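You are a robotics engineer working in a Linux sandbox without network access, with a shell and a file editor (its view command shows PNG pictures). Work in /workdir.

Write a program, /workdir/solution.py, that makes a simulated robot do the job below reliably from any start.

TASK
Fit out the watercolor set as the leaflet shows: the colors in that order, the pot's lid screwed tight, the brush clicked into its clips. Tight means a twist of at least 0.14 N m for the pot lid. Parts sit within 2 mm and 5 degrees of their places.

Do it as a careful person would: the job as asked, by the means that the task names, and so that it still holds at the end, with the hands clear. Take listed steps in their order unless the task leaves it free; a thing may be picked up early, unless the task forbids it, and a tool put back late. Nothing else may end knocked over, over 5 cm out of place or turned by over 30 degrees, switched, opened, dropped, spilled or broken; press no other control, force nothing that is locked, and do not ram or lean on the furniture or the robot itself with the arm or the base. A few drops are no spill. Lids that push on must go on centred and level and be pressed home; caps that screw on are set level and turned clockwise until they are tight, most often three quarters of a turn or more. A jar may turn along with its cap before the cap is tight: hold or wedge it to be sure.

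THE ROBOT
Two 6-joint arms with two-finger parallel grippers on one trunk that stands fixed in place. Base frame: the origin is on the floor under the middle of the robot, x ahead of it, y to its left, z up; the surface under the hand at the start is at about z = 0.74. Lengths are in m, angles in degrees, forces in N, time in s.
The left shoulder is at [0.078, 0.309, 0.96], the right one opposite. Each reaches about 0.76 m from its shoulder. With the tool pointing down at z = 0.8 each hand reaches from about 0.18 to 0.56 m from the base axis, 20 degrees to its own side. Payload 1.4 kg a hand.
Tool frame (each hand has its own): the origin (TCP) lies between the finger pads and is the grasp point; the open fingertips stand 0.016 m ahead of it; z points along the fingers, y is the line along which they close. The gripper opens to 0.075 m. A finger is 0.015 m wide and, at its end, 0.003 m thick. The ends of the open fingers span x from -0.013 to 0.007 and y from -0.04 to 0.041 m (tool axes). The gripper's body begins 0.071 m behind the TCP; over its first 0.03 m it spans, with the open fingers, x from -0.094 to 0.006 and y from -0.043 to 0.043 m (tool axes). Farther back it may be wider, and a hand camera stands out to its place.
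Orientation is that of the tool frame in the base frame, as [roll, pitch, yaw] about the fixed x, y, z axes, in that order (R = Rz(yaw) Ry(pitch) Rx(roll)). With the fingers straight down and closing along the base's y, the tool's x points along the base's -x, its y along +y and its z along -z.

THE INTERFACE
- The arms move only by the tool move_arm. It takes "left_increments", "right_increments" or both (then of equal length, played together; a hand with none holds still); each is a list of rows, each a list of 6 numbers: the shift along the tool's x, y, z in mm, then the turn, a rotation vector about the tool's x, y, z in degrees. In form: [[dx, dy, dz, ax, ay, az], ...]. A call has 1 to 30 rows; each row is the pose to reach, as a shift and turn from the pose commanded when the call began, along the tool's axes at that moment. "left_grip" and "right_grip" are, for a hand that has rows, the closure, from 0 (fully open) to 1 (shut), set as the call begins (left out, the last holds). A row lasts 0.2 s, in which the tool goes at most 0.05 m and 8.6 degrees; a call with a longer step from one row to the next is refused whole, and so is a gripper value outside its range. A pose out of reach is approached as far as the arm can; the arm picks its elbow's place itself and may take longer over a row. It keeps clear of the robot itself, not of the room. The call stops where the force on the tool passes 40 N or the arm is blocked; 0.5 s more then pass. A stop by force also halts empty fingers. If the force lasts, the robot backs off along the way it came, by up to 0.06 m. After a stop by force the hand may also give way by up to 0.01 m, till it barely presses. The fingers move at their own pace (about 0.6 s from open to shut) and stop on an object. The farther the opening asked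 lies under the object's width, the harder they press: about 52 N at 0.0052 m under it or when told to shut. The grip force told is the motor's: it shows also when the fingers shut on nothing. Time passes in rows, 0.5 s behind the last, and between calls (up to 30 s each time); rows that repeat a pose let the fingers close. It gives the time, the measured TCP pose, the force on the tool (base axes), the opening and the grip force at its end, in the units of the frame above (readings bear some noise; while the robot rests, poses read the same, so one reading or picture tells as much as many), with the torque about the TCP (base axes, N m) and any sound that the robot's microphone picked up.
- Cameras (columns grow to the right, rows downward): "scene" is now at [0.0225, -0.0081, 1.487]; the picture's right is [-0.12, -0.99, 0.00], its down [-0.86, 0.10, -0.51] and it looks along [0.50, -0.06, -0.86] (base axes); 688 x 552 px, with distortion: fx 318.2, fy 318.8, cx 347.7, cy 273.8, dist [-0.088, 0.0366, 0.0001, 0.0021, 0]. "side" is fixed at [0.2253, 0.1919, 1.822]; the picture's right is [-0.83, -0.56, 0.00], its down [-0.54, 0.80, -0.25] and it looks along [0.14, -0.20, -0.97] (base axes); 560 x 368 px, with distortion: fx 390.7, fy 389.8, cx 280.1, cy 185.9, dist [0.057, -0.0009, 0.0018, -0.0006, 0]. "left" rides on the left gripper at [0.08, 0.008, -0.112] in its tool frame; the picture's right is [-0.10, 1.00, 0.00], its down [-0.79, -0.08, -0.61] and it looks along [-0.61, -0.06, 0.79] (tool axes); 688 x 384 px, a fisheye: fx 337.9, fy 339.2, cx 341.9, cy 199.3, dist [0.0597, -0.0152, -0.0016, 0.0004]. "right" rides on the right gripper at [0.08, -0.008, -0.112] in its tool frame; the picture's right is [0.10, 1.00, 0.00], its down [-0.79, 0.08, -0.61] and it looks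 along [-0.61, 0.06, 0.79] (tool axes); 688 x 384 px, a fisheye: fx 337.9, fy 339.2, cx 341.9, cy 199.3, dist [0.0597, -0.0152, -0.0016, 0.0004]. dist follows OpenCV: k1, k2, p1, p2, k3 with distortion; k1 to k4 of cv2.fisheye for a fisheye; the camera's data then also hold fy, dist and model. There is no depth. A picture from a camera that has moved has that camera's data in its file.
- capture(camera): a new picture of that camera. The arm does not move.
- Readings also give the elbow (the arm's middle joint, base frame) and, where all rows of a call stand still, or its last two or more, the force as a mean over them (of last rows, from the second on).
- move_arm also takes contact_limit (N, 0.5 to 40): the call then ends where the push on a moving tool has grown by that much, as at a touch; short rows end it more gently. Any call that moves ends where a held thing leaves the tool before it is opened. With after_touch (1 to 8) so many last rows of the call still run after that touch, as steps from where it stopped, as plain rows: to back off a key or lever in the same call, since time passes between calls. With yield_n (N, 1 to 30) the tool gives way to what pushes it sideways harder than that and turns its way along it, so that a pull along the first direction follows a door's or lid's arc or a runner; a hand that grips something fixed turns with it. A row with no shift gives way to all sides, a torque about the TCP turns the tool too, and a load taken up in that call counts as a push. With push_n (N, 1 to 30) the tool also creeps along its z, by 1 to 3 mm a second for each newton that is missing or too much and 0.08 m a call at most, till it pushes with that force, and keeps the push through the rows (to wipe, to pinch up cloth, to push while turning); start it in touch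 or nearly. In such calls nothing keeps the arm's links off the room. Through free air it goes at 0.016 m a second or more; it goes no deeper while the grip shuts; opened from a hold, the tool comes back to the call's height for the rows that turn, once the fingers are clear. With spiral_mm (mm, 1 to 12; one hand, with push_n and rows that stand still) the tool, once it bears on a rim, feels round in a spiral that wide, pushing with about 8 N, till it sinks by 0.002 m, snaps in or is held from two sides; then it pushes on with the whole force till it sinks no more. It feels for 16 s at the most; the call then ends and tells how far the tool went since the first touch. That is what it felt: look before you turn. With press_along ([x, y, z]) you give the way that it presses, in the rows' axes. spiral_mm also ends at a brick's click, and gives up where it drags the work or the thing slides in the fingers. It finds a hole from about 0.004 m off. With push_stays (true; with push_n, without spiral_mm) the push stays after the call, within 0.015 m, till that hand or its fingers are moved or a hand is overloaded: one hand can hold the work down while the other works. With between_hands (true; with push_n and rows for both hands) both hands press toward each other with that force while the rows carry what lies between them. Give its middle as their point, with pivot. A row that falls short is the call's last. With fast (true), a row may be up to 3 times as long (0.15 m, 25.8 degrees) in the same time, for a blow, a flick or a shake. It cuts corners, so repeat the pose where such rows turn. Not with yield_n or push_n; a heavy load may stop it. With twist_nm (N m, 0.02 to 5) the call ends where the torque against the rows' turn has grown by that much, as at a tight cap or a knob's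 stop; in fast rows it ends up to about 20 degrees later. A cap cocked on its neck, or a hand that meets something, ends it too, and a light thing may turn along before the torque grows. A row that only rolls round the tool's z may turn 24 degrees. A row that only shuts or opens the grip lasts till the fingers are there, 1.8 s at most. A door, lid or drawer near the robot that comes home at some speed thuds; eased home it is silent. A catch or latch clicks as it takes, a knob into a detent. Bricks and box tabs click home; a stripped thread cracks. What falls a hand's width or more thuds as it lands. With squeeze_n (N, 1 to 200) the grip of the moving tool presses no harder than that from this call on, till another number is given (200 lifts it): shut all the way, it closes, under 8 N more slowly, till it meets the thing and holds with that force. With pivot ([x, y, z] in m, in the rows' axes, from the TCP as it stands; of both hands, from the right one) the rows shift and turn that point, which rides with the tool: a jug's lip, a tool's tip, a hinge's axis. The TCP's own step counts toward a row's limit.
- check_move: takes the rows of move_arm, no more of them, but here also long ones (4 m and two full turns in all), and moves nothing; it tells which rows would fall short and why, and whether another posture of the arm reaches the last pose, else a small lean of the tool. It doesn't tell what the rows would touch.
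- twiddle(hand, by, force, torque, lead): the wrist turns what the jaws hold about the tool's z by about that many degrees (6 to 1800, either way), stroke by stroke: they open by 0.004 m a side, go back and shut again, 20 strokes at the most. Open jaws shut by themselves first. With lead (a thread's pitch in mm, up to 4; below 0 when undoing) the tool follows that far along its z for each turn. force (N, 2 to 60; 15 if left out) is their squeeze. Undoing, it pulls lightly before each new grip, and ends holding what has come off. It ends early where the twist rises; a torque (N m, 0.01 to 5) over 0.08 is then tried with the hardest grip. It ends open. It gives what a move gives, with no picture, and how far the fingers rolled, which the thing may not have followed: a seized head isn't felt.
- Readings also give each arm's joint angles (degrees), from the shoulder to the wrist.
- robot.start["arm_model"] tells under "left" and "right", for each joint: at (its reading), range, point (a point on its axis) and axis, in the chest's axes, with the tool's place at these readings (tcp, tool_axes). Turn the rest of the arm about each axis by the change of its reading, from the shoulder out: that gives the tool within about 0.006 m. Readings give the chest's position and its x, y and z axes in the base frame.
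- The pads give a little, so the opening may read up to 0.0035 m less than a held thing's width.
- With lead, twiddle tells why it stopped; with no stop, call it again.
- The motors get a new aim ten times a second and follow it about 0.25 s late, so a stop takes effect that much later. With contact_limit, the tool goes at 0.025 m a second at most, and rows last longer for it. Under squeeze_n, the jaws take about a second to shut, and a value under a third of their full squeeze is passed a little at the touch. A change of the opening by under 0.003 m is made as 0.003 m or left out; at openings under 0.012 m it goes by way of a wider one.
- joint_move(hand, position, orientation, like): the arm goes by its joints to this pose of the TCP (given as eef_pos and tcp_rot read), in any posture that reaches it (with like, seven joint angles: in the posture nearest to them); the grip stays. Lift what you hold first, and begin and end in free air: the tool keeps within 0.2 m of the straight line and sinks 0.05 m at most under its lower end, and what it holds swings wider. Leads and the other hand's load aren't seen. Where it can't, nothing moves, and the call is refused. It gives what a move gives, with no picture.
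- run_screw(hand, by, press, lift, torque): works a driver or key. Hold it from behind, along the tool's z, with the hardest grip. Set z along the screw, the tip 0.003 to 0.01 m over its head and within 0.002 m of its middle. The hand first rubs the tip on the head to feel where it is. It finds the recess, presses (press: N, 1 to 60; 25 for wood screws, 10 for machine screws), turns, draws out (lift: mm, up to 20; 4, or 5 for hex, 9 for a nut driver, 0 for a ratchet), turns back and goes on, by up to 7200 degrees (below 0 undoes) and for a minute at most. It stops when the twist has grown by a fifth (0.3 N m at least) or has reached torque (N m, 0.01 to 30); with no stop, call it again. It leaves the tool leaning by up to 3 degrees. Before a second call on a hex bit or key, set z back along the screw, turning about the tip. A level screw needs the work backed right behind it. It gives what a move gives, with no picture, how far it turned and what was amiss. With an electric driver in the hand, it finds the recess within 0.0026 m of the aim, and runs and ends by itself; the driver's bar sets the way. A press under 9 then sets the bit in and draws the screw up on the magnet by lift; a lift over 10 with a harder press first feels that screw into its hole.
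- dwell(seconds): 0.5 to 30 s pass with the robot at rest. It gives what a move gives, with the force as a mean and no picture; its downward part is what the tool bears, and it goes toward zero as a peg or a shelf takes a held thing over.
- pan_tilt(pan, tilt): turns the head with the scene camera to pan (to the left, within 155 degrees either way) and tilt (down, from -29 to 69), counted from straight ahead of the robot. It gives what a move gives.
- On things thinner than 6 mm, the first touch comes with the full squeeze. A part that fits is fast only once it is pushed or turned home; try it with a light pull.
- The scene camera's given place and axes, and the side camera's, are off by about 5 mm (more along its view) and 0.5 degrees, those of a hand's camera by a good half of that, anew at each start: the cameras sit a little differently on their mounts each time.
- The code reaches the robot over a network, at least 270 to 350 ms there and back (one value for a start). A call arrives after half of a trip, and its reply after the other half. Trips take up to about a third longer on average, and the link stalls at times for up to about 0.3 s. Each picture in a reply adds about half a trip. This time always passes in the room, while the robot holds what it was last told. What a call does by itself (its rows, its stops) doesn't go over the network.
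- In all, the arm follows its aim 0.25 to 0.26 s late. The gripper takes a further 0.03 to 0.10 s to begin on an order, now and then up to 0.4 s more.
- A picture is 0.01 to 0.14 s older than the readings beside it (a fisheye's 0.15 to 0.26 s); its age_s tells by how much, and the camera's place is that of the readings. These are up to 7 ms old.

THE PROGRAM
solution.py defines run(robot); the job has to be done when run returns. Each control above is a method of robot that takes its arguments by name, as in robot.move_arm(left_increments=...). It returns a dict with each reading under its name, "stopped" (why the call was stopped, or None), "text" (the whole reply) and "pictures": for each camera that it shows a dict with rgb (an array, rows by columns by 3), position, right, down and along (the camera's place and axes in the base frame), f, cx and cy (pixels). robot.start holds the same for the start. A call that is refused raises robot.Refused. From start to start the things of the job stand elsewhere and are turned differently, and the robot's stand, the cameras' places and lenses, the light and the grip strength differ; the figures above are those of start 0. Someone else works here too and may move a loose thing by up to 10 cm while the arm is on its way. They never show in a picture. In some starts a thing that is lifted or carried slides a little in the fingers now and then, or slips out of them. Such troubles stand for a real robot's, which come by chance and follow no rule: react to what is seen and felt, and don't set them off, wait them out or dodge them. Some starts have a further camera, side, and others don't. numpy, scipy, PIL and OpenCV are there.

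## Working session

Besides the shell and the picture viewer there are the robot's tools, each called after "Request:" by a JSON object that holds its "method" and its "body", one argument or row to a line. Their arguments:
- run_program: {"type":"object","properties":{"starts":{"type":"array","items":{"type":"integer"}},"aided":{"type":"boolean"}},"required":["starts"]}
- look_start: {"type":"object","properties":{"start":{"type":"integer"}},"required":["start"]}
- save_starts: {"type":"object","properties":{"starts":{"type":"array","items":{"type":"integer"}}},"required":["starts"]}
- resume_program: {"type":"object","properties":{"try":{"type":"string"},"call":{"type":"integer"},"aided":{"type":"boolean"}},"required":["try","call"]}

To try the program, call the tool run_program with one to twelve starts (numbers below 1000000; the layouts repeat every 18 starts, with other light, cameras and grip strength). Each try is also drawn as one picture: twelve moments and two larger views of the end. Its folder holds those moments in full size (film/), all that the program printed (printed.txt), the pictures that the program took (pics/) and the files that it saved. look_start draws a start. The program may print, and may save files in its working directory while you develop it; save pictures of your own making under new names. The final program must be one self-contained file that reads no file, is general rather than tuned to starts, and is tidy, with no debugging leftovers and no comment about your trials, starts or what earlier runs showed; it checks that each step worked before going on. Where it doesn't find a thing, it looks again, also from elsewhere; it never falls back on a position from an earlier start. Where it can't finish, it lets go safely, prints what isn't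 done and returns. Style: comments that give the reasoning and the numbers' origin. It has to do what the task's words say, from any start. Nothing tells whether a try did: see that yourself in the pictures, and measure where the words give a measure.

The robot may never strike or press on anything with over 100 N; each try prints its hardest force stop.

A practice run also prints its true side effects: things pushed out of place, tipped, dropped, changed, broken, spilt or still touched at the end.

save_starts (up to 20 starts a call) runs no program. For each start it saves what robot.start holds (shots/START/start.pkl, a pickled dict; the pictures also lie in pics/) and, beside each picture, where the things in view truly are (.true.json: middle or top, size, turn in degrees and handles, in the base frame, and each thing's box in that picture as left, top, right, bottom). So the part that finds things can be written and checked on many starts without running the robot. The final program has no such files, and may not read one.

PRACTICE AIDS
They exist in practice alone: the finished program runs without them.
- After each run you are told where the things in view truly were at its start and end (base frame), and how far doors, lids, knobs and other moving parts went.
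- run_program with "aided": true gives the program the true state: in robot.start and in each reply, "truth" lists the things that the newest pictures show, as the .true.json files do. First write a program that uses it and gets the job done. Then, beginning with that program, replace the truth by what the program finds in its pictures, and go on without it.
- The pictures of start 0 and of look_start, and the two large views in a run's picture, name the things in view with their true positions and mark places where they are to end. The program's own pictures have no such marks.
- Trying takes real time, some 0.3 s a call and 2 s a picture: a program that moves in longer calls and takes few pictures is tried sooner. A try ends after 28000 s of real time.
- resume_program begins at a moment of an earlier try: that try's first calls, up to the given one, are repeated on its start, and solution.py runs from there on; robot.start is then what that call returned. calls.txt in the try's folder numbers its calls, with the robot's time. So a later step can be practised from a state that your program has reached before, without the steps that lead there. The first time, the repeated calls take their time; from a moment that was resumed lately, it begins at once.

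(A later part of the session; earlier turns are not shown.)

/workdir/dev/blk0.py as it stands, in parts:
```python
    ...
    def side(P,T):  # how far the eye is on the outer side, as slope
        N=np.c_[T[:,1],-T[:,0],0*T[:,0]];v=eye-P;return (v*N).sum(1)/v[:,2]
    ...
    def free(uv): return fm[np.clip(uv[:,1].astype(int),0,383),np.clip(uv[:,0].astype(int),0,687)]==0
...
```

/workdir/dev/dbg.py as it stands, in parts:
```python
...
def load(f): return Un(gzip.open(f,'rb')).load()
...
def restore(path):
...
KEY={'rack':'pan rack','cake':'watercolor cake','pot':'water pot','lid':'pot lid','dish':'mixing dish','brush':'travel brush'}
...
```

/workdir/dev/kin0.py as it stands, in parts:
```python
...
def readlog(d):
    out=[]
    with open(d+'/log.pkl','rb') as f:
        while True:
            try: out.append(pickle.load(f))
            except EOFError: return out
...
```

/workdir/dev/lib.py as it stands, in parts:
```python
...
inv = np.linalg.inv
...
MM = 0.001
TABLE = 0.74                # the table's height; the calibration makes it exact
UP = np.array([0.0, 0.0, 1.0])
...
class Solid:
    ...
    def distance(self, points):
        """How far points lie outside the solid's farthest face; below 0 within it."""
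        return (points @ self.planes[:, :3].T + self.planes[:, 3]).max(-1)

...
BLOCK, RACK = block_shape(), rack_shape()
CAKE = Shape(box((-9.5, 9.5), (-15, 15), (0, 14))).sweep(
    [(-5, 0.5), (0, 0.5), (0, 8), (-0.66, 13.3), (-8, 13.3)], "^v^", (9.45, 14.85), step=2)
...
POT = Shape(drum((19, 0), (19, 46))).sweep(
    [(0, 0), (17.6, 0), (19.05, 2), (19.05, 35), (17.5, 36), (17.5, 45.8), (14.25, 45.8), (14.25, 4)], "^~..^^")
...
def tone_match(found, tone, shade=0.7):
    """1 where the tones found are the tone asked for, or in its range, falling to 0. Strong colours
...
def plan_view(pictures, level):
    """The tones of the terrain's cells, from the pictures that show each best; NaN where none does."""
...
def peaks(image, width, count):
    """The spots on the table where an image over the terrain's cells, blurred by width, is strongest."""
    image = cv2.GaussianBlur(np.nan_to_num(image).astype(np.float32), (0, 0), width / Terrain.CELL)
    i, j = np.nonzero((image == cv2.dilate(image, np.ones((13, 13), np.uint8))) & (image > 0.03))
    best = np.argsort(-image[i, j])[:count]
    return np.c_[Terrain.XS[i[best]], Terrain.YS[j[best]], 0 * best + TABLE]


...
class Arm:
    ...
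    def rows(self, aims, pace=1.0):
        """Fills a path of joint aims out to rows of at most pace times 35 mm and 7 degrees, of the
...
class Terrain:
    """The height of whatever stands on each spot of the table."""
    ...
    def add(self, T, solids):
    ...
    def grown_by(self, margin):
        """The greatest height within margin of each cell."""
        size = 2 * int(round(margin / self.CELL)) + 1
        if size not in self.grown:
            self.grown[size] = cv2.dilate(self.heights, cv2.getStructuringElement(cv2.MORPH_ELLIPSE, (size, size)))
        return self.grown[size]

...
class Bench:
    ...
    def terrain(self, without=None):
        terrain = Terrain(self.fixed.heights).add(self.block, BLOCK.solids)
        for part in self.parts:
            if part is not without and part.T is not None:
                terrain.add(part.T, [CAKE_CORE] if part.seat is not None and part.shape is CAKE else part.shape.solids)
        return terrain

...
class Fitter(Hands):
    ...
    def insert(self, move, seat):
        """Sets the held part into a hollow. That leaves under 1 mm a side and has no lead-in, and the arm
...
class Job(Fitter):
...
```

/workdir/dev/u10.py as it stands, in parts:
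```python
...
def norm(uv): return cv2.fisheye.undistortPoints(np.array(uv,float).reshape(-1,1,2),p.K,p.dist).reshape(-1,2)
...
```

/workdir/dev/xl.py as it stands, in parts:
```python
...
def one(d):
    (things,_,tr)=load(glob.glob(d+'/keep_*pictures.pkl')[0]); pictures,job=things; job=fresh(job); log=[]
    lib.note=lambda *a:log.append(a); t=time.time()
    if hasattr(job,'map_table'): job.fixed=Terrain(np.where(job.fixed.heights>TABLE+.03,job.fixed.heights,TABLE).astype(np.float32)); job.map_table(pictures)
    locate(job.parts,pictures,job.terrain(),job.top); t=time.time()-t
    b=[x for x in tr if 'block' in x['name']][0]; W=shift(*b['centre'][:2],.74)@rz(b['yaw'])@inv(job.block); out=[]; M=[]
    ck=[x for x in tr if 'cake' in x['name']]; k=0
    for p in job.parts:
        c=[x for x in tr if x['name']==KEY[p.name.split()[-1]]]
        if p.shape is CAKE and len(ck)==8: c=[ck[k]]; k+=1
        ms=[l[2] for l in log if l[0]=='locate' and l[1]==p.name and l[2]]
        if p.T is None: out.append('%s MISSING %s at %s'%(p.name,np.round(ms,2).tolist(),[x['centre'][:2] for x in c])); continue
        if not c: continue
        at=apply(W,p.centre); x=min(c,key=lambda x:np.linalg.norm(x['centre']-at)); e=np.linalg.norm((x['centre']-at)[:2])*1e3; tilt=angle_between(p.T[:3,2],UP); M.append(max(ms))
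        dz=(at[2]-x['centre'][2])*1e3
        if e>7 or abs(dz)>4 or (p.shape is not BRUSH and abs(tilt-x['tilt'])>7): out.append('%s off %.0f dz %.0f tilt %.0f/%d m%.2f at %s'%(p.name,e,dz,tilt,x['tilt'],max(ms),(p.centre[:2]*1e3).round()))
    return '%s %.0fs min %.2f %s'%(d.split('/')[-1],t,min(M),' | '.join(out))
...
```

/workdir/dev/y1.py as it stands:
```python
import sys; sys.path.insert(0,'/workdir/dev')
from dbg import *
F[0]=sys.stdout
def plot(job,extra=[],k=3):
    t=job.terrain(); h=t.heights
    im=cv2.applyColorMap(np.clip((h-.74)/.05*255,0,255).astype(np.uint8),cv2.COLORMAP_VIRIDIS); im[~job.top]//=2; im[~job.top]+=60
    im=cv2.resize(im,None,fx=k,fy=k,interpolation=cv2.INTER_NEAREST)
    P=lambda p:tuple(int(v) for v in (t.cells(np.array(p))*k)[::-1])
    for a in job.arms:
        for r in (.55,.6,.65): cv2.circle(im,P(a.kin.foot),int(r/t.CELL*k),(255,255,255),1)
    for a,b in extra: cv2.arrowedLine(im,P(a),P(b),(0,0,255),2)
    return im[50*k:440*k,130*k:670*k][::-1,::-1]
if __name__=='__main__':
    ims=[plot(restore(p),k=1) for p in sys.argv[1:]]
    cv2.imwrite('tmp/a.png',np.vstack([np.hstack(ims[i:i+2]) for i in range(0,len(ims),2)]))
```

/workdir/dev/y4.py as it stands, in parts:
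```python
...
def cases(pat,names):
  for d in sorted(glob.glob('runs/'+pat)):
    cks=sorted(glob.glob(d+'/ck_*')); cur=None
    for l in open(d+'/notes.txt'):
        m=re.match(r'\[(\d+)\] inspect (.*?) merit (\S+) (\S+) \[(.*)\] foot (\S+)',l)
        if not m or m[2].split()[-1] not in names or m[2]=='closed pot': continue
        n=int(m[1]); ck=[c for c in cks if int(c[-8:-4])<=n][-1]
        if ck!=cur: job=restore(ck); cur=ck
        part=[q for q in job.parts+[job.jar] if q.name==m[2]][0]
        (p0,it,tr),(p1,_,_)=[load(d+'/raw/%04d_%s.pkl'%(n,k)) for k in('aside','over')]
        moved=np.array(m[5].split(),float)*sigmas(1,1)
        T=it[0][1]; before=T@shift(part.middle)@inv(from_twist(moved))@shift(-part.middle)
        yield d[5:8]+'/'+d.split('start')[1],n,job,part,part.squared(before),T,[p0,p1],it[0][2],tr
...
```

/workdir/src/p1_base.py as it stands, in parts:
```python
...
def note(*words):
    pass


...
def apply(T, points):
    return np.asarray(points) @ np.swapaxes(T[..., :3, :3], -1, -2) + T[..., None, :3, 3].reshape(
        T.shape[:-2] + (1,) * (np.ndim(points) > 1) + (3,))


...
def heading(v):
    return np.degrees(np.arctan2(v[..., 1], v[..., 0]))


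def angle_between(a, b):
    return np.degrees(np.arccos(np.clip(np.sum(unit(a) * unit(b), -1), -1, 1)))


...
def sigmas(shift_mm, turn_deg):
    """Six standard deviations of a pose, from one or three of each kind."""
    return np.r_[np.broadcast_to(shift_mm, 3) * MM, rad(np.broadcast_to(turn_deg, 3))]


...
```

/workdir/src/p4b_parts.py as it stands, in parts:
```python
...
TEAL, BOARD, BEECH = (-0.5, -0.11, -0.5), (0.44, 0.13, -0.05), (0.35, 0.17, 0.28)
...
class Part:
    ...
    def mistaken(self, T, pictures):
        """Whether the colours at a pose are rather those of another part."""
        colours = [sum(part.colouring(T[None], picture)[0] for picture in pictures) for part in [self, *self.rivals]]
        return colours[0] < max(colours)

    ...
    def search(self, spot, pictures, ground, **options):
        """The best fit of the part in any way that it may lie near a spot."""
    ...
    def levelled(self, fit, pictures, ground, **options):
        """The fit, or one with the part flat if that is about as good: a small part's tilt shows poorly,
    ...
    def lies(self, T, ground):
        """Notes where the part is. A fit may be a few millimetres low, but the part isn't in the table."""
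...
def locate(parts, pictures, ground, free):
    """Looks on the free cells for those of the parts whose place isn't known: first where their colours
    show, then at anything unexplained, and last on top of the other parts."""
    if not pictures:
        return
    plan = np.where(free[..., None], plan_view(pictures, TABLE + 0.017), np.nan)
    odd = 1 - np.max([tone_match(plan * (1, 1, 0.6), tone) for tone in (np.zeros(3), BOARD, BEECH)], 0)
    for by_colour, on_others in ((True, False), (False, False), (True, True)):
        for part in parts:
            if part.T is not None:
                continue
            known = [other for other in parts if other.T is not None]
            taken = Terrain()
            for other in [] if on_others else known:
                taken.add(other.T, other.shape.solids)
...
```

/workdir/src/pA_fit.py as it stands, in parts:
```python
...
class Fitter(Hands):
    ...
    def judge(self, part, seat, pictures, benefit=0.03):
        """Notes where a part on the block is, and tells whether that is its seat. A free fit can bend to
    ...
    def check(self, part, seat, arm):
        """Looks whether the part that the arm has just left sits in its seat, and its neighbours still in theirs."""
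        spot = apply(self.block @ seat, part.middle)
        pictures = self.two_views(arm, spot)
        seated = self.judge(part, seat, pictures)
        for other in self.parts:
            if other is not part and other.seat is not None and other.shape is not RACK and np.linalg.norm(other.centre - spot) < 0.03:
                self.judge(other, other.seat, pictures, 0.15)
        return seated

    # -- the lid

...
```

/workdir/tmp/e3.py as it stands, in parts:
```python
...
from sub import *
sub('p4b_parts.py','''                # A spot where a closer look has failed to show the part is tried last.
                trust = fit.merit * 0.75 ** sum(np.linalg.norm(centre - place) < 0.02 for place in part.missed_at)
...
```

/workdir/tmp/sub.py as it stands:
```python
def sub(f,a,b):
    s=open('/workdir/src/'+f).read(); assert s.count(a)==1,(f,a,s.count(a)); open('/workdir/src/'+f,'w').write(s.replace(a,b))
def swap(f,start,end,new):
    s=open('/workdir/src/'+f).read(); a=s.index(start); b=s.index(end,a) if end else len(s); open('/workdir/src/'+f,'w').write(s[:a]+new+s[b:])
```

View /workdir/tmp/a.png

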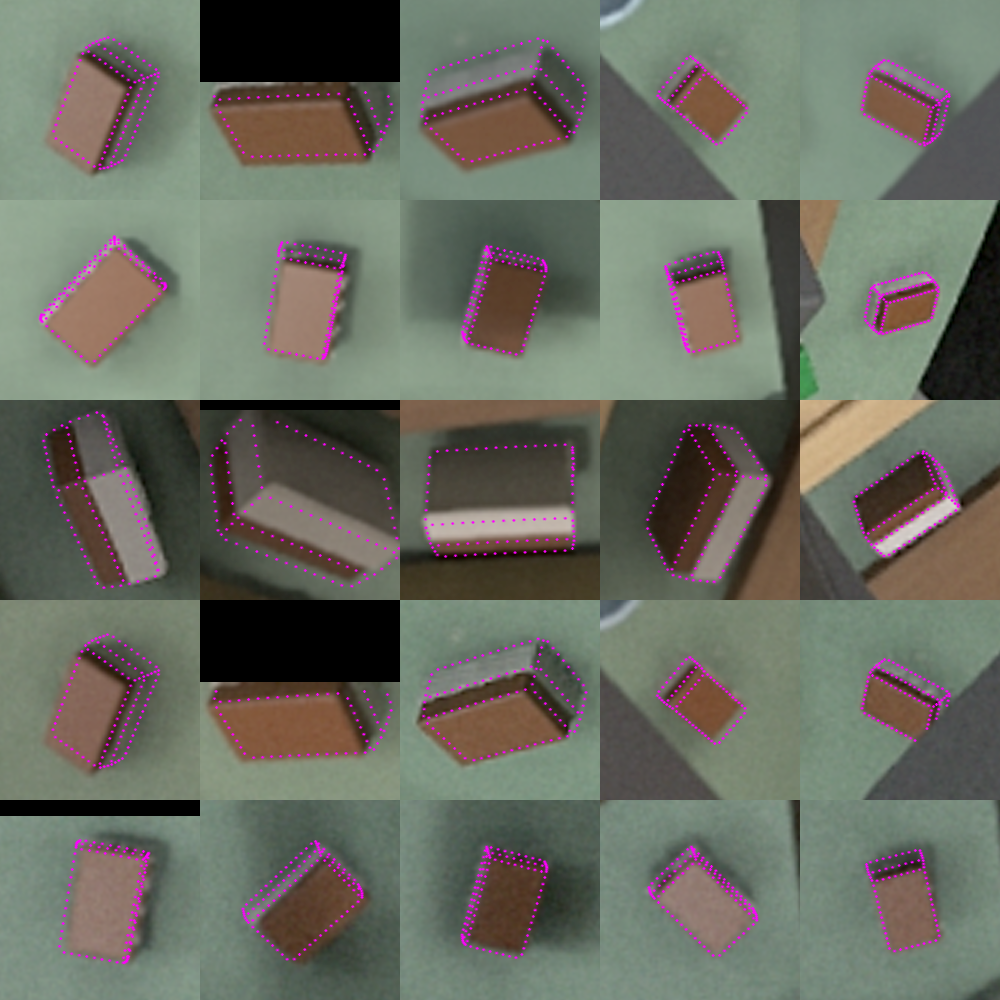

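```bash
cd /workdir && cat > dev/z8.py <<'E'
import sys; sys.path.insert(0,'/workdir/dev')
from y1 import *
import glob
def dog(im,w):
    im=np.nan_to_num(im).astype(np.float32); return im-cv2.GaussianBlur(im,(0,0),w/Terrain.CELL)
for run in sys.argv[1:]:
    (pics,job),tr0,tr=load(glob.glob('runs/%s/keep_*'%run)[0])
    job2=restore(sorted(glob.glob('runs/%s/ck_*'%run))[0]); part=job2.rows[1][3]; part.T=None
    tt=[x for x in tr if 'cake' in x['name']]
    if len(tt)<8: print(run,'skip'); continue
    b=[x for x in tr if 'block' in x['name']][0]; true=np.array(tt[-1]['centre']); true[:2]+=job.block[:2,3]-b['centre'][:2]
    ground=job.terrain(); free=job.top
    plan=np.where(free[...,None],plan_view(pics,TABLE+.017),np.nan)
    m=[tone_match(plan*(1,1,.6),tone) for tone in (np.zeros(3),BOARD,BEECH)]
    odd0=1-np.max(m,0)
    wood=ground.grown_by(8*MM)>TABLE+4*MM
    odd1=1-np.maximum(m[0],wood*np.maximum(m[1],m[2]))
    m2=[tone_match(plan*(1,1,.25),tone) for tone in (np.zeros(3),BOARD,BEECH)]
    odd2=1-np.maximum(m2[0],wood*np.maximum(m2[1],m2[2]))
    taken=Terrain()
    for o in job2.parts:
        if o.T is not None: taken.add(o.T,o.shape.solids)
    fr=(taken.grown_by(8*MM)<TABLE+MM); col=tone_match(plan,part.paint[0,6:])
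    def rank(im):
        d=np.linalg.norm(peaks(im,6*MM,30)[:,:2]-true[:2],axis=1); i=np.flatnonzero(d<.025); return int(i[0]) if len(i) else 99
    print(run,int(run.split('start')[1])%18,'z%.0f t%d'%(true[2]*1e3,tt[-1]['tilt']),[(rank(o*fr*col),rank(o*fr)) for o in (odd0,odd1,odd2)],[(rank(dog(o*col,.02)*fr),rank(dog(o,.02)*fr)) for o in (odd1,odd2)],flush=True)
E
R=$(for d in runs/02[3-8]_start*; do f=$(ls $d/ck_* 2>/dev/null| head -1); [ -n "$f" ] && [ -n "$(ls $d/keep_* 2>/dev/null)" ] && basename $d; done); A=$(echo "$R" | awk 'NR%2'); B=$(echo "$R" | awk 'NR%2==0'); (OMP_NUM_THREADS=1 timeout 560 python dev/z8.py $A > tmp/o1.txt 2>&1 &  OMP_NUM_THREADS=1 timeout 560 python dev/z8.py $B > tmp/o2.txt 2>&1; wait); cat tmp/o1.txt tmp/o2.txt | sort -k2 -n
```

```text
023_start0 0 z747 t0 [(0, 2), (0, 0), (0, 0)] [(0, 1), (0, 0)]
023_start1 1 z747 t0 [(0, 29), (0, 0), (0, 0)] [(0, 0), (0, 0)]
027_start37 1 z747 t0 [(0, 23), (0, 1), (0, 1)] [(0, 2), (0, 2)]
028_start55 1 z747 t0 [(0, 24), (0, 0), (0, 0)] [(0, 0), (0, 0)]
028_start73 1 z747 t0 [(0, 20), (0, 0), (0, 0)] [(0, 0), (0, 0)]
023_start2 2 z747 t0 [(0, 9), (0, 0), (0, 0)] [(0, 0), (0, 0)]
027_start39 3 z747 t0 [(1, 19), (0, 0), (0, 0)] [(0, 0), (0, 0)]
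028_start57 3 z747 t0 [(3, 22), (0, 0), (0, 0)] [(0, 0), (0, 0)]
023_start4 4 z747 t0 [(0, 4), (0, 0), (0, 0)] [(0, 0), (0, 0)]
027_start41 5 z747 t0 [(99, 99), (99, 99), (99, 99)] [(99, 99), (99, 99)]
023_start6 6 z749 t90 [(6, 0), (0, 0), (0, 0)] [(0, 5), (0, 5)]
027_start42 6 z749 t90 [(4, 0), (0, 0), (0, 0)] [(0, 7), (0, 5)]
028_start60 6 z749 t90 [(8, 0), (0, 0), (0, 0)] [(0, 8), (0, 3)]
027_start43 7 z755 t0 [(0, 9), (0, 13), (0, 15)] [(0, 9), (0, 9)]
028_start61 7 z755 t0 [(0, 0), (0, 1), (0, 1)] [(0, 4), (0, 2)]
027_start44 8 z755 t0 [(0, 19), (0, 22), (0, 24)] [(0, 99), (0, 99)]
023_start9 9 z747 t0 [(0, 4), (0, 0), (0, 0)] [(0, 0), (0, 0)]
028_start63 9 z747 t0 [(0, 99), (0, 0), (0, 0)] [(0, 0), (0, 0)]
027_start46 10 z747 t0 [(3, 11), (0, 0), (0, 0)] [(0, 0), (0, 0)]
028_start64 10 z747 t0 [(2, 13), (0, 0), (0, 0)] [(0, 0), (0, 0)]
027_start47 11 z747 t0 [(2, 29), (0, 0), (0, 0)] [(0, 0), (0, 0)]
023_start12 12 z752 t24 [(0, 0), (0, 0), (0, 0)] [(0, 1), (0, 1)]
027_start48 12 z752 t24 [(0, 0), (0, 0), (0, 0)] [(0, 1), (0, 1)]
028_start66 12 z752 t24 [(0, 0), (0, 0), (0, 0)] [(0, 1), (0, 0)]
023_start13 13 z755 t0 [(0, 7), (0, 9), (0, 10)] [(0, 16), (0, 11)]
027_start49 13 z755 t0 [(0, 11), (0, 11), (0, 12)] [(0, 11), (0, 11)]
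028_start67 13 z755 t0 [(0, 16), (0, 17), (0, 19)] [(0, 18), (0, 16)]
028_start85 13 z755 t0 [(0, 3), (0, 5), (0, 7)] [(0, 15), (0, 11)]
023_start14 14 z755 t0 [(0, 2), (0, 3), (0, 3)] [(0, 0), (0, 0)]
027_start50 14 z755 t0 [(0, 99), (0, 99), (0, 99)] [(0, 99), (0, 99)]
028_start68 14 z755 t0 [(0, 0), (0, 0), (0, 1)] [(0, 2), (0, 2)]
023_start15 15 z747 t0 [(0, 99), (0, 0), (0, 0)] [(0, 1), (0, 1)]
023_start16 16 z747 t0 [(0, 99), (0, 0), (0, 0)] [(0, 0), (0, 0)]
027_start52 16 z747 t0 [(7, 99), (0, 0), (0, 0)] [(0, 0), (0, 0)]
028_start70 16 z747 t0 [(0, 99), (0, 0), (0, 0)] [(0, 0), (0, 0)]
023_start17 17 z747 t0 [(1, 99), (0, 0), (0, 0)] [(0, 0), (0, 0)]
```

```bash
cd /workdir && cat > tmp/e5.py <<'E'
import sys; sys.path.insert(0,'tmp')
from sub import *
swap('p4b_parts.py','    odd = 1 - np.max([tone_match(plan * (1, 1, 0.6)',None,'''    # The brown cake has the boards' colour, so wood explains a cell only where there is wood.
    green, *woods = [tone_match(plan * (1, 1, 0.6), tone) for tone in (np.zeros(3), BOARD, BEECH)]
    odd = 1 - np.maximum(green, np.max(woods, 0) * (ground.grown_by(8 * MM) > TABLE + 4 * MM))
    trust = {part: 0 for part in parts if part.T is None}
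    for by_colour, on_others, doubtful in ((True, False, 0), (False, False, 0.53), (True, True, 0)):
        for part in [part for part in trust if trust[part] <= doubtful]:
            known = [other for other in parts if other.T is not None and other is not part]
            taken = Terrain()
            for other in [] if on_others else known:
                taken.add(other.T, other.shape.solids)
            signs = odd * (taken.grown_by(8 * MM) < TABLE + MM) * (tone_match(plan, part.paint[0, 6:]) if by_colour else 1)
            for spot in peaks(signs, min(part.radius / 3, 10 * MM), 5):
                worth = np.array([picture.worth(spot[None] + 0.015 * UP)[0] for picture in pictures])
                views = [pictures[i] for i in np.argsort(-worth)[:5] if worth[i] >= 0.25 * worth.max()]
                fit = part.search(spot, views, ground, wobble=sigmas(1.5, 0.3))
                fit = part.levelled(fit, views, ground, wobble=sigmas(1.5, 0.3))
                centre = apply(fit.T, part.middle)
                if fit.merit < 0.45 or part.mistaken(fit.T, views) or apply(fit.T, part.corners)[:, 2].min() < TABLE - 0.01:
                    continue
                if any(other.shape.solids[0].distance(apply(inv(other.T), centre)) < 0 for other in known):
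                    continue
                # A spot that shows poorly, or where a closer look has failed to show the part, is tried last.
                misses = sum(np.linalg.norm(centre - place) < 0.02 for place in part.missed_at)
                odds = fit.merit * min(worth.sum(), 1) ** 0.3 * 0.75 ** misses
                if odds > trust[part]:
                    trust[part] = odds
                    part.lies(fit.T, ground)
                if odds > 0.66:
                    break
            note("locate", part.name, trust[part], None if part.T is None else part.centre / MM)
''')
sub('pA_fit.py','''        for other in self.parts:
            if other is not part and other.seat is not None and other.shape is not RACK and np.linalg.norm(other.centre - spot) < 0.03:
                self.judge(other, other.seat, pictures, 0.15)
''','''        for other in self.parts:
            if other is not part and other.seat is not None and np.linalg.norm(other.centre - spot) < 0.03:
                # A lid hides much of its pot, but if it sits right, so does the pot.
                if other.shape is CAKE or other.shape is POT and not seated:
                    self.judge(other, other.seat, pictures, 0.15 if other.shape is CAKE else 0.3)
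''')
E
python tmp/e5.py; python build.py; cat > dev/z9.py <<'E'
import sys; sys.path.insert(0,'/workdir/dev')
from y1 import *
import glob
lib.note=lambda *a:None
for run in sys.argv[1:]:
    (pics,job),tr0,tr=load(glob.glob('runs/%s/keep_*'%run)[0])
    parts=Job(type('R',(),{'start':None})) if 0 else None
    j2=restore(sorted(glob.glob('runs/%s/ck_*'%run))[0])
    for p in j2.parts: p.T=None; p.missed_at=[]
    cakes=j2.rows[0]+j2.rows[1]
    for c in cakes: c.rivals=[o for o in cakes if o is not c]
    j2.fixed=job.fixed; t0=time.time()
    locate(j2.parts,pics,j2.terrain(),job.top)
    tr=tr0 if tr0 and len(tr0)>=len(tr) else tr
    b=[x for x in tr if 'block' in x['name']][0]; off=np.r_[job.block[:2,3]-b['centre'][:2],0]; out=[]
    tc=[x for x in tr if 'cake' in x['name']]
    for p in j2.parts:
        if p.T is None: out.append(p.name+' NONE'); continue
        c=[x for x in tr if x['name']==KEY[p.name.split()[-1]]]
        if p in cakes and len(tc)==8: c=[tc[cakes.index(p)]]
        d=min([np.linalg.norm(p.centre-x['centre']-off) for x in c],default=9)
        if d>.018: out.append('%s off %.0f'%(p.name,d*1e3))
    print(run,int(run.split('start')[1])%18,'%.0fs'%(time.time()-t0),out,flush=True)
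E
R=$(for d in runs/02[3-8]_start*; do f=$(ls $d/ck_* 2>/dev/null| head -1); [ -n "$f" ] && [ -n "$(ls $d/keep_* 2>/dev/null)" ] && basename $d; done); A=$(echo "$R" | awk 'NR%2'); B=$(echo "$R" | awk 'NR%2==0'); (OMP_NUM_THREADS=1 timeout 570 python dev/z9.py $A > tmp/o1.txt 2>&1 &  OMP_NUM_THREADS=1 timeout 570 python dev/z9.py $B > tmp/o2.txt 2>&1; wait); cat tmp/o1.txt tmp/o2.txt | sort -k2 -n
```

```text
2621 lines
023_start0 0 21s []
023_start1 1 18s []
027_start37 1 14s []
028_start55 1 13s []
028_start73 1 19s []
023_start2 2 24s []
027_start39 3 15s []
028_start57 3 19s []
023_start4 4 35s []
027_start41 5 13s []
023_start6 6 33s []
027_start42 6 20s []
028_start60 6 26s []
027_start43 7 14s []
028_start61 7 15s []
027_start44 8 16s []
023_start9 9 20s []
028_start63 9 21s []
027_start46 10 19s []
028_start64 10 22s []
027_start47 11 29s []
023_start12 12 21s []
027_start48 12 9s []
028_start66 12 38s []
023_start13 13 21s []
027_start49 13 24s []
028_start67 13 26s []
028_start85 13 22s []
023_start14 14 15s []
027_start50 14 21s []
028_start68 14 15s []
023_start15 15 18s []
023_start16 16 21s []
027_start52 16 15s []
028_start70 16 21s []
023_start17 17 15s []
```

```bash
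cd /workdir && cat > dev/l1.py <<'E'
import sys,re,glob; sys.path.insert(0,'/workdir/dev')
from dbg import *
import kin0
for d in sorted(glob.glob('runs/%s_start*'%sys.argv[1])):
    job=restore(sorted(glob.glob(d+'/ck_*'))[0]); L={r['n']:(nm,kw,r) for nm,kw,r in kin0.readlog(d)[1:]}
    cur=None
    for line in open(d+'/notes.txt'):
        n=int(line[1:line.index(']')]) if line.startswith('[') else 0; w=line.split()
        if len(w)<2: continue
        if w[1]=='PLAN': cur=w[2]=='lid'; arm=job.arms[w[3]=='right']
        if not cur: continue
        if w[1]=='insert': side=' '.join(w[2:])
        if w[1]=='level':
            arm.note(L[n][2]); B=inv(job.block)@arm.hand; lv=re.findall(r'-?\d+\.?\d*',line[line.index('level'):])[:3]
            hz=B[:3,2]
        if w[1]=='set': st=re.findall(r'-?\d+\.?\d*',line[line.index('set'):])[:4]
        if w[1]=='TRUE' and w[2]=='lid' and st:
            tr=re.findall(r'-?\d+\.?\d*',line[line.index('lid'):])[:4]
            print(d[-2:],n,side.ljust(14),'lean %2.0f dir %4.0f'%(angle_between(hz,-UP),heading(hz)),'el %3.0f'%np.degrees(arm.q[2]),'level',' '.join(x.rjust(5) for x in lv),'set',' '.join(x.rjust(5) for x in st),'true',' '.join(x.rjust(5) for x in tr),'OK' if float(tr[2])<2.6 else '--'); st=None
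        if w[1]=='JUDGE': st=None
E
python dev/l1.py 028
```

```text
57 136 (1, 1) 1       lean  1 dir  -52 el  65 level   -4.   2.7   4.9 set   2.8  -2.2   6.2     1 true   3.1   -1.   6.4     1 --
57 141 (-1, -1) 1     lean  1 dir  -90 el  65 level   3.1  -0.1   6.3 set  -2.4  -1.9   8.5     1 true   -2.  -0.9   6.4     1 --
57 146 (-1, 1) 1      lean  3 dir  -75 el  66 level   2.4   6.8   6.7 set   3.4  -7.4    6.     2 true    4.  -6.3   6.4     2 --
57 152 (-1, -1) 1     lean  1 dir -109 el  67 level   2.8  -1.3   0.1 set  -0.5   0.6   0.1     1 true  -1.4    2.   0.4     1 OK
57 177 (1, -1) 1      lean  0 dir  175 el  64 level   1.8   2.4   1.5 set   0.1  -0.4   1.8     1 true   0.4  -0.5   1.4     0 OK
57 200 (1, 1) 1       lean  1 dir  -96 el  67 level  -2.3   0.5  -0.1 set   0.5   -0.   0.3     0 true  -0.1   1.4   0.4     1 OK
57 220 (1, 1) 1       lean  1 dir  -89 el  70 level  -1.8   2.1   3.3 set   0.4  -2.6   4.6     0 true  -0.1  -1.3   4.4     1 --
57 226 (-1, -1) 1     lean  1 dir -114 el  70 level   1.1   0.7  -0.6 set   1.6   0.7  -0.5     0 true   1.5   1.4   0.4     1 OK
60 119 (-1, 1) 1      lean 36 dir   62 el  48 level   6.4   0.8   9.8 set   4.5   4.9   7.8     1 true    4.   4.3   9.5     1 --
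60 124 (-1, 1) 1      lean 36 dir   62 el  48 level   2.9  -0.1  10.7 set   2.7   1.5   9.9     1 true   3.3   1.2  10.5     0 --
60 129 (-1, 1) 1      lean 36 dir   61 el  51 level   1.3  -0.6   7.2 set   2.3  -1.4   7.3     1 true   3.5  -0.8   7.5     1 --
60 135 (-1, -1) 1     lean 37 dir   60 el  51 level   4.3  -4.9    8. set   5.3   4.4   6.8     2 true    5.   4.4   7.5     2 --
60 157 (-1, 1) 1      lean 37 dir   62 el  49 level   3.6  -0.9   6.4 set    4.   0.6   5.7     1 true   4.4   0.3   6.5     1 --
60 163 (-1, -1) 1     lean 36 dir   62 el  49 level  -0.7  -2.4  -0.1 set   0.3   0.5  -0.6     0 true   0.4  -0.1   0.5     1 OK
60 183 (-1, 1) 1      lean 36 dir   39 el  57 level   0.7   2.3  -0.6 set   0.6   0.7  -0.7     0 true  -0.2  -0.4   0.5     1 OK
60 212 (-1, 1) 1      lean 42 dir   73 el  53 level   1.2   1.7   1.1 set  -0.1   0.3   -0.     0 true  -0.3  -0.7   0.5     1 OK
61 117 (1, -1) 1      lean 20 dir   43 el  55 level  -2.5  -0.2   0.9 set  -0.1  -0.1   0.6     0 true   -0.   1.7   1.6     0 OK
61 141 (-1, -1) 1     lean 20 dir  178 el  52 level  -2.5   0.1  -0.6 set  -0.6  -0.9  -0.2     1 true  -0.9   0.1   0.6     1 OK
61 161 (-1, -1) 1     lean 20 dir   44 el  56 level   2.2  -0.5  -0.5 set  -0.3  -0.8  -1.6     0 true    0.   0.4   0.6     1 OK
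61 182 (1, 1) 1       lean 31 dir   44 el  63 level  -2.2   0.8   1.7 set  -0.5  -0.3   1.8     1 true  -0.6   0.3   0.6     1 OK
63 164 (1, -1) 1      lean  8 dir -143 el  52 level   2.6   4.5   5.5 set   0.8   -2.   5.5     1 true   0.7  -2.1   6.4     0 --
63 169 (1, 1) 1       lean  9 dir -143 el  51 level   2.8  -3.4   5.8 set  -3.9  -1.6   6.7     1 true  -4.3  -1.6   6.4     1 --
63 174 (1, -1) 1      lean  9 dir -141 el  54 level   2.1   3.7   5.5 set   0.1  -2.7   5.4     1 true  -0.4   -3.   6.4     1 --
63 179 (1, -1) 1      lean  9 dir -142 el  53 level   2.1   2.5   4.8 set  -0.5  -0.8   5.6     1 true  -0.2   -1.   6.4     1 --
63 199 (1, -1) 1      lean  8 dir -141 el  51 level   3.8    3.   4.3 set  -1.2  -1.5   4.9     1 true  -1.3  -1.9   6.4     1 --
63 204 (1, 1) 1       lean  8 dir -141 el  49 level   3.5  -4.1   5.5 set  -3.7  -1.2   6.9     1 true  -3.2  -0.7   7.4     0 --
63 209 (1, -1) 1      lean  8 dir -141 el  52 level  -0.2   4.5   5.6 set    2.  -0.7    6.     1 true   1.8  -1.2   6.4     0 --
63 214 (1, 1) 1       lean  8 dir -143 el  51 level  -1.1  -3.6   5.5 set  -0.2   1.4   6.4     1 true   -0.    1.   7.4     0 --
63 240 (1, 1) 1       lean 31 dir   71 el  52 level  -6.1  -2.2   6.8 set  -1.8   4.1   6.8     1 true  -0.8   4.1   7.4     2 --
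63 245 (1, 1) 1       lean 31 dir   70 el  54 level  -4.5   0.6   5.2 set   0.7   2.8   6.2     1 true   1.1   2.9   6.4     1 --
63 250 (1, -1) 1      lean 31 dir   70 el  53 level   1.9  -2.9    7. set  -1.9   0.6   7.6     2 true   -1.   1.1   7.4     2 --
63 256 (-1, -1) 1     lean 31 dir   69 el  54 level   2.2   0.5   6.1 set  -0.8  -1.4   7.4     2 true  -0.2   -1.   6.4     2 --
63 283 (1, 1) 1       lean 31 dir   70 el  53 level  -3.4  -0.3  -0.3 set   -1.   0.7    0.     1 true   -0.    1.   0.4     1 OK
63 306 (1, 1) 1       lean 31 dir -162 el  58 level   1.5    1.   2.4 set  -0.1   0.1   2.8     1 true   0.4   0.8   0.4     2 OK
63 328 (1, 1) 1       lean 30 dir   67 el  47 level   -3.   0.4   2.4 set   0.2   0.4   1.8     1 true  -0.1   0.3   0.4     0 OK
63 355 (1, -1) 1      lean 30 dir  -77 el  66 level  -2.3   1.9   3.2 set  -1.9  -0.9   2.5     1 true  -1.6   0.2   0.4     0 OK
64 125 (1, -1) 1      lean 21 dir -178 el  42 level   1.5   4.1   2.4 set   0.4   1.2   -0.     1 true    1.    2.   0.7     2 OK
64 157 (-1, -1) 1     lean 30 dir   59 el  52 level   2.5  -1.3   1.9 set   0.1  -0.4   0.1     1 true  -0.1  -0.5   0.7     0 OK
64 179 (-1, -1) 1     lean 31 dir -179 el  54 level  -3.3  -0.4   2.3 set  -0.4    0.   2.1     1 true   1.1   0.3   0.7     1 OK
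64 202 (1, 1) 1       lean 31 dir -179 el  54 level   1.9    1.   0.9 set  -0.2   0.4   1.8     1 true   1.3   1.1   0.7     1 OK
67 159 (-1, -1) 1     lean 36 dir  139 el  54 level    2.   1.9   3.1 set   0.5   0.3   1.7     0 true   0.5  -0.6   2.4     1 OK
68 120 (-1, -1) 1     lean  1 dir   64 el  62 level  -1.5    3.  -0.3 set  -1.2   2.2   -0.     1 true  -2.7   1.7   1.5     1 OK
68 141 (1, -1) 1      lean  1 dir  125 el  47 level   0.8   -4.   4.4 set   -0.   1.4   3.5     0 true   1.1   0.3   3.5     1 --
68 147 (-1, -1) 1     lean  1 dir  118 el  47 level   2.3    2.   3.1 set  -0.6    1.   2.4     1 true   -0.  -0.6   2.5     1 OK
68 168 (-1, -1) 1     lean  0 dir -147 el  75 level   1.2  -0.3   1.1 set   1.2   0.5   -1.     1 true   1.4  -0.6   0.5     0 OK
68 189 (-1, -1) 1     lean  1 dir  106 el  63 level  -2.9   1.6   0.7 set  -0.7  -0.2  -0.5     0 true  -0.1  -1.6   0.5     1 OK
70 158 (1, -1) 1      lean  8 dir   48 el  56 level   4.8    1.    6. set   1.7   2.9   5.4     2 true   0.4   2.6   7.4     1 --
70 163 (-1, -1) 1     lean  8 dir   47 el  55 level  -2.9   3.9   3.8 set  -2.7    1.    4.     1 true  -3.7   0.8   6.4     0 --
70 168 (-1, -1) 1     lean  8 dir   48 el  56 level  -1.6   3.4   1.8 set  -1.8   1.4   2.5     1 true  -2.7   0.7   4.4     1 --
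70 188 (-1, -1) 1     lean  8 dir  146 el  56 level   2.7   1.1   -0. set  -0.2   0.3  -1.1     0 true  -0.1   0.3   0.4     0 OK
70 212 (1, -1) 1      lean  8 dir   40 el  55 level   3.5  -0.8   0.3 set   1.7   0.5  -1.6     0 true   1.3   0.3   0.4     0 OK
70 232 (-1, -1) 1     lean  9 dir  133 el  56 level   3.5   1.4   2.5 set  -1.7    1.   0.7     1 true   -1.   1.1   1.4     1 OK
73 215 (1, 1) 1       lean 30 dir  100 el  62 level   1.9  -3.2   3.5 set   1.9   2.9   5.1     0 true   1.2   3.2   5.7     0 --
73 221 (1, 1) 1       lean 30 dir  100 el  63 level   1.6  -2.3   4.3 set   1.5   2.4   5.4     1 true   1.2   3.2   6.7     0 --
73 226 (1, -1) 1      lean 30 dir  101 el  65 level   0.6   0.3   1.6 set  -2.8  -0.6   1.3     1 true  -3.6   0.1   2.7     1 --
85 409 (-1, -1) 1     lean 30 dir  117 el  47 level   2.6   2.1   1.1 set   0.1   0.1  -0.3     0 true  -0.8  -0.6   0.9     1 OK
```

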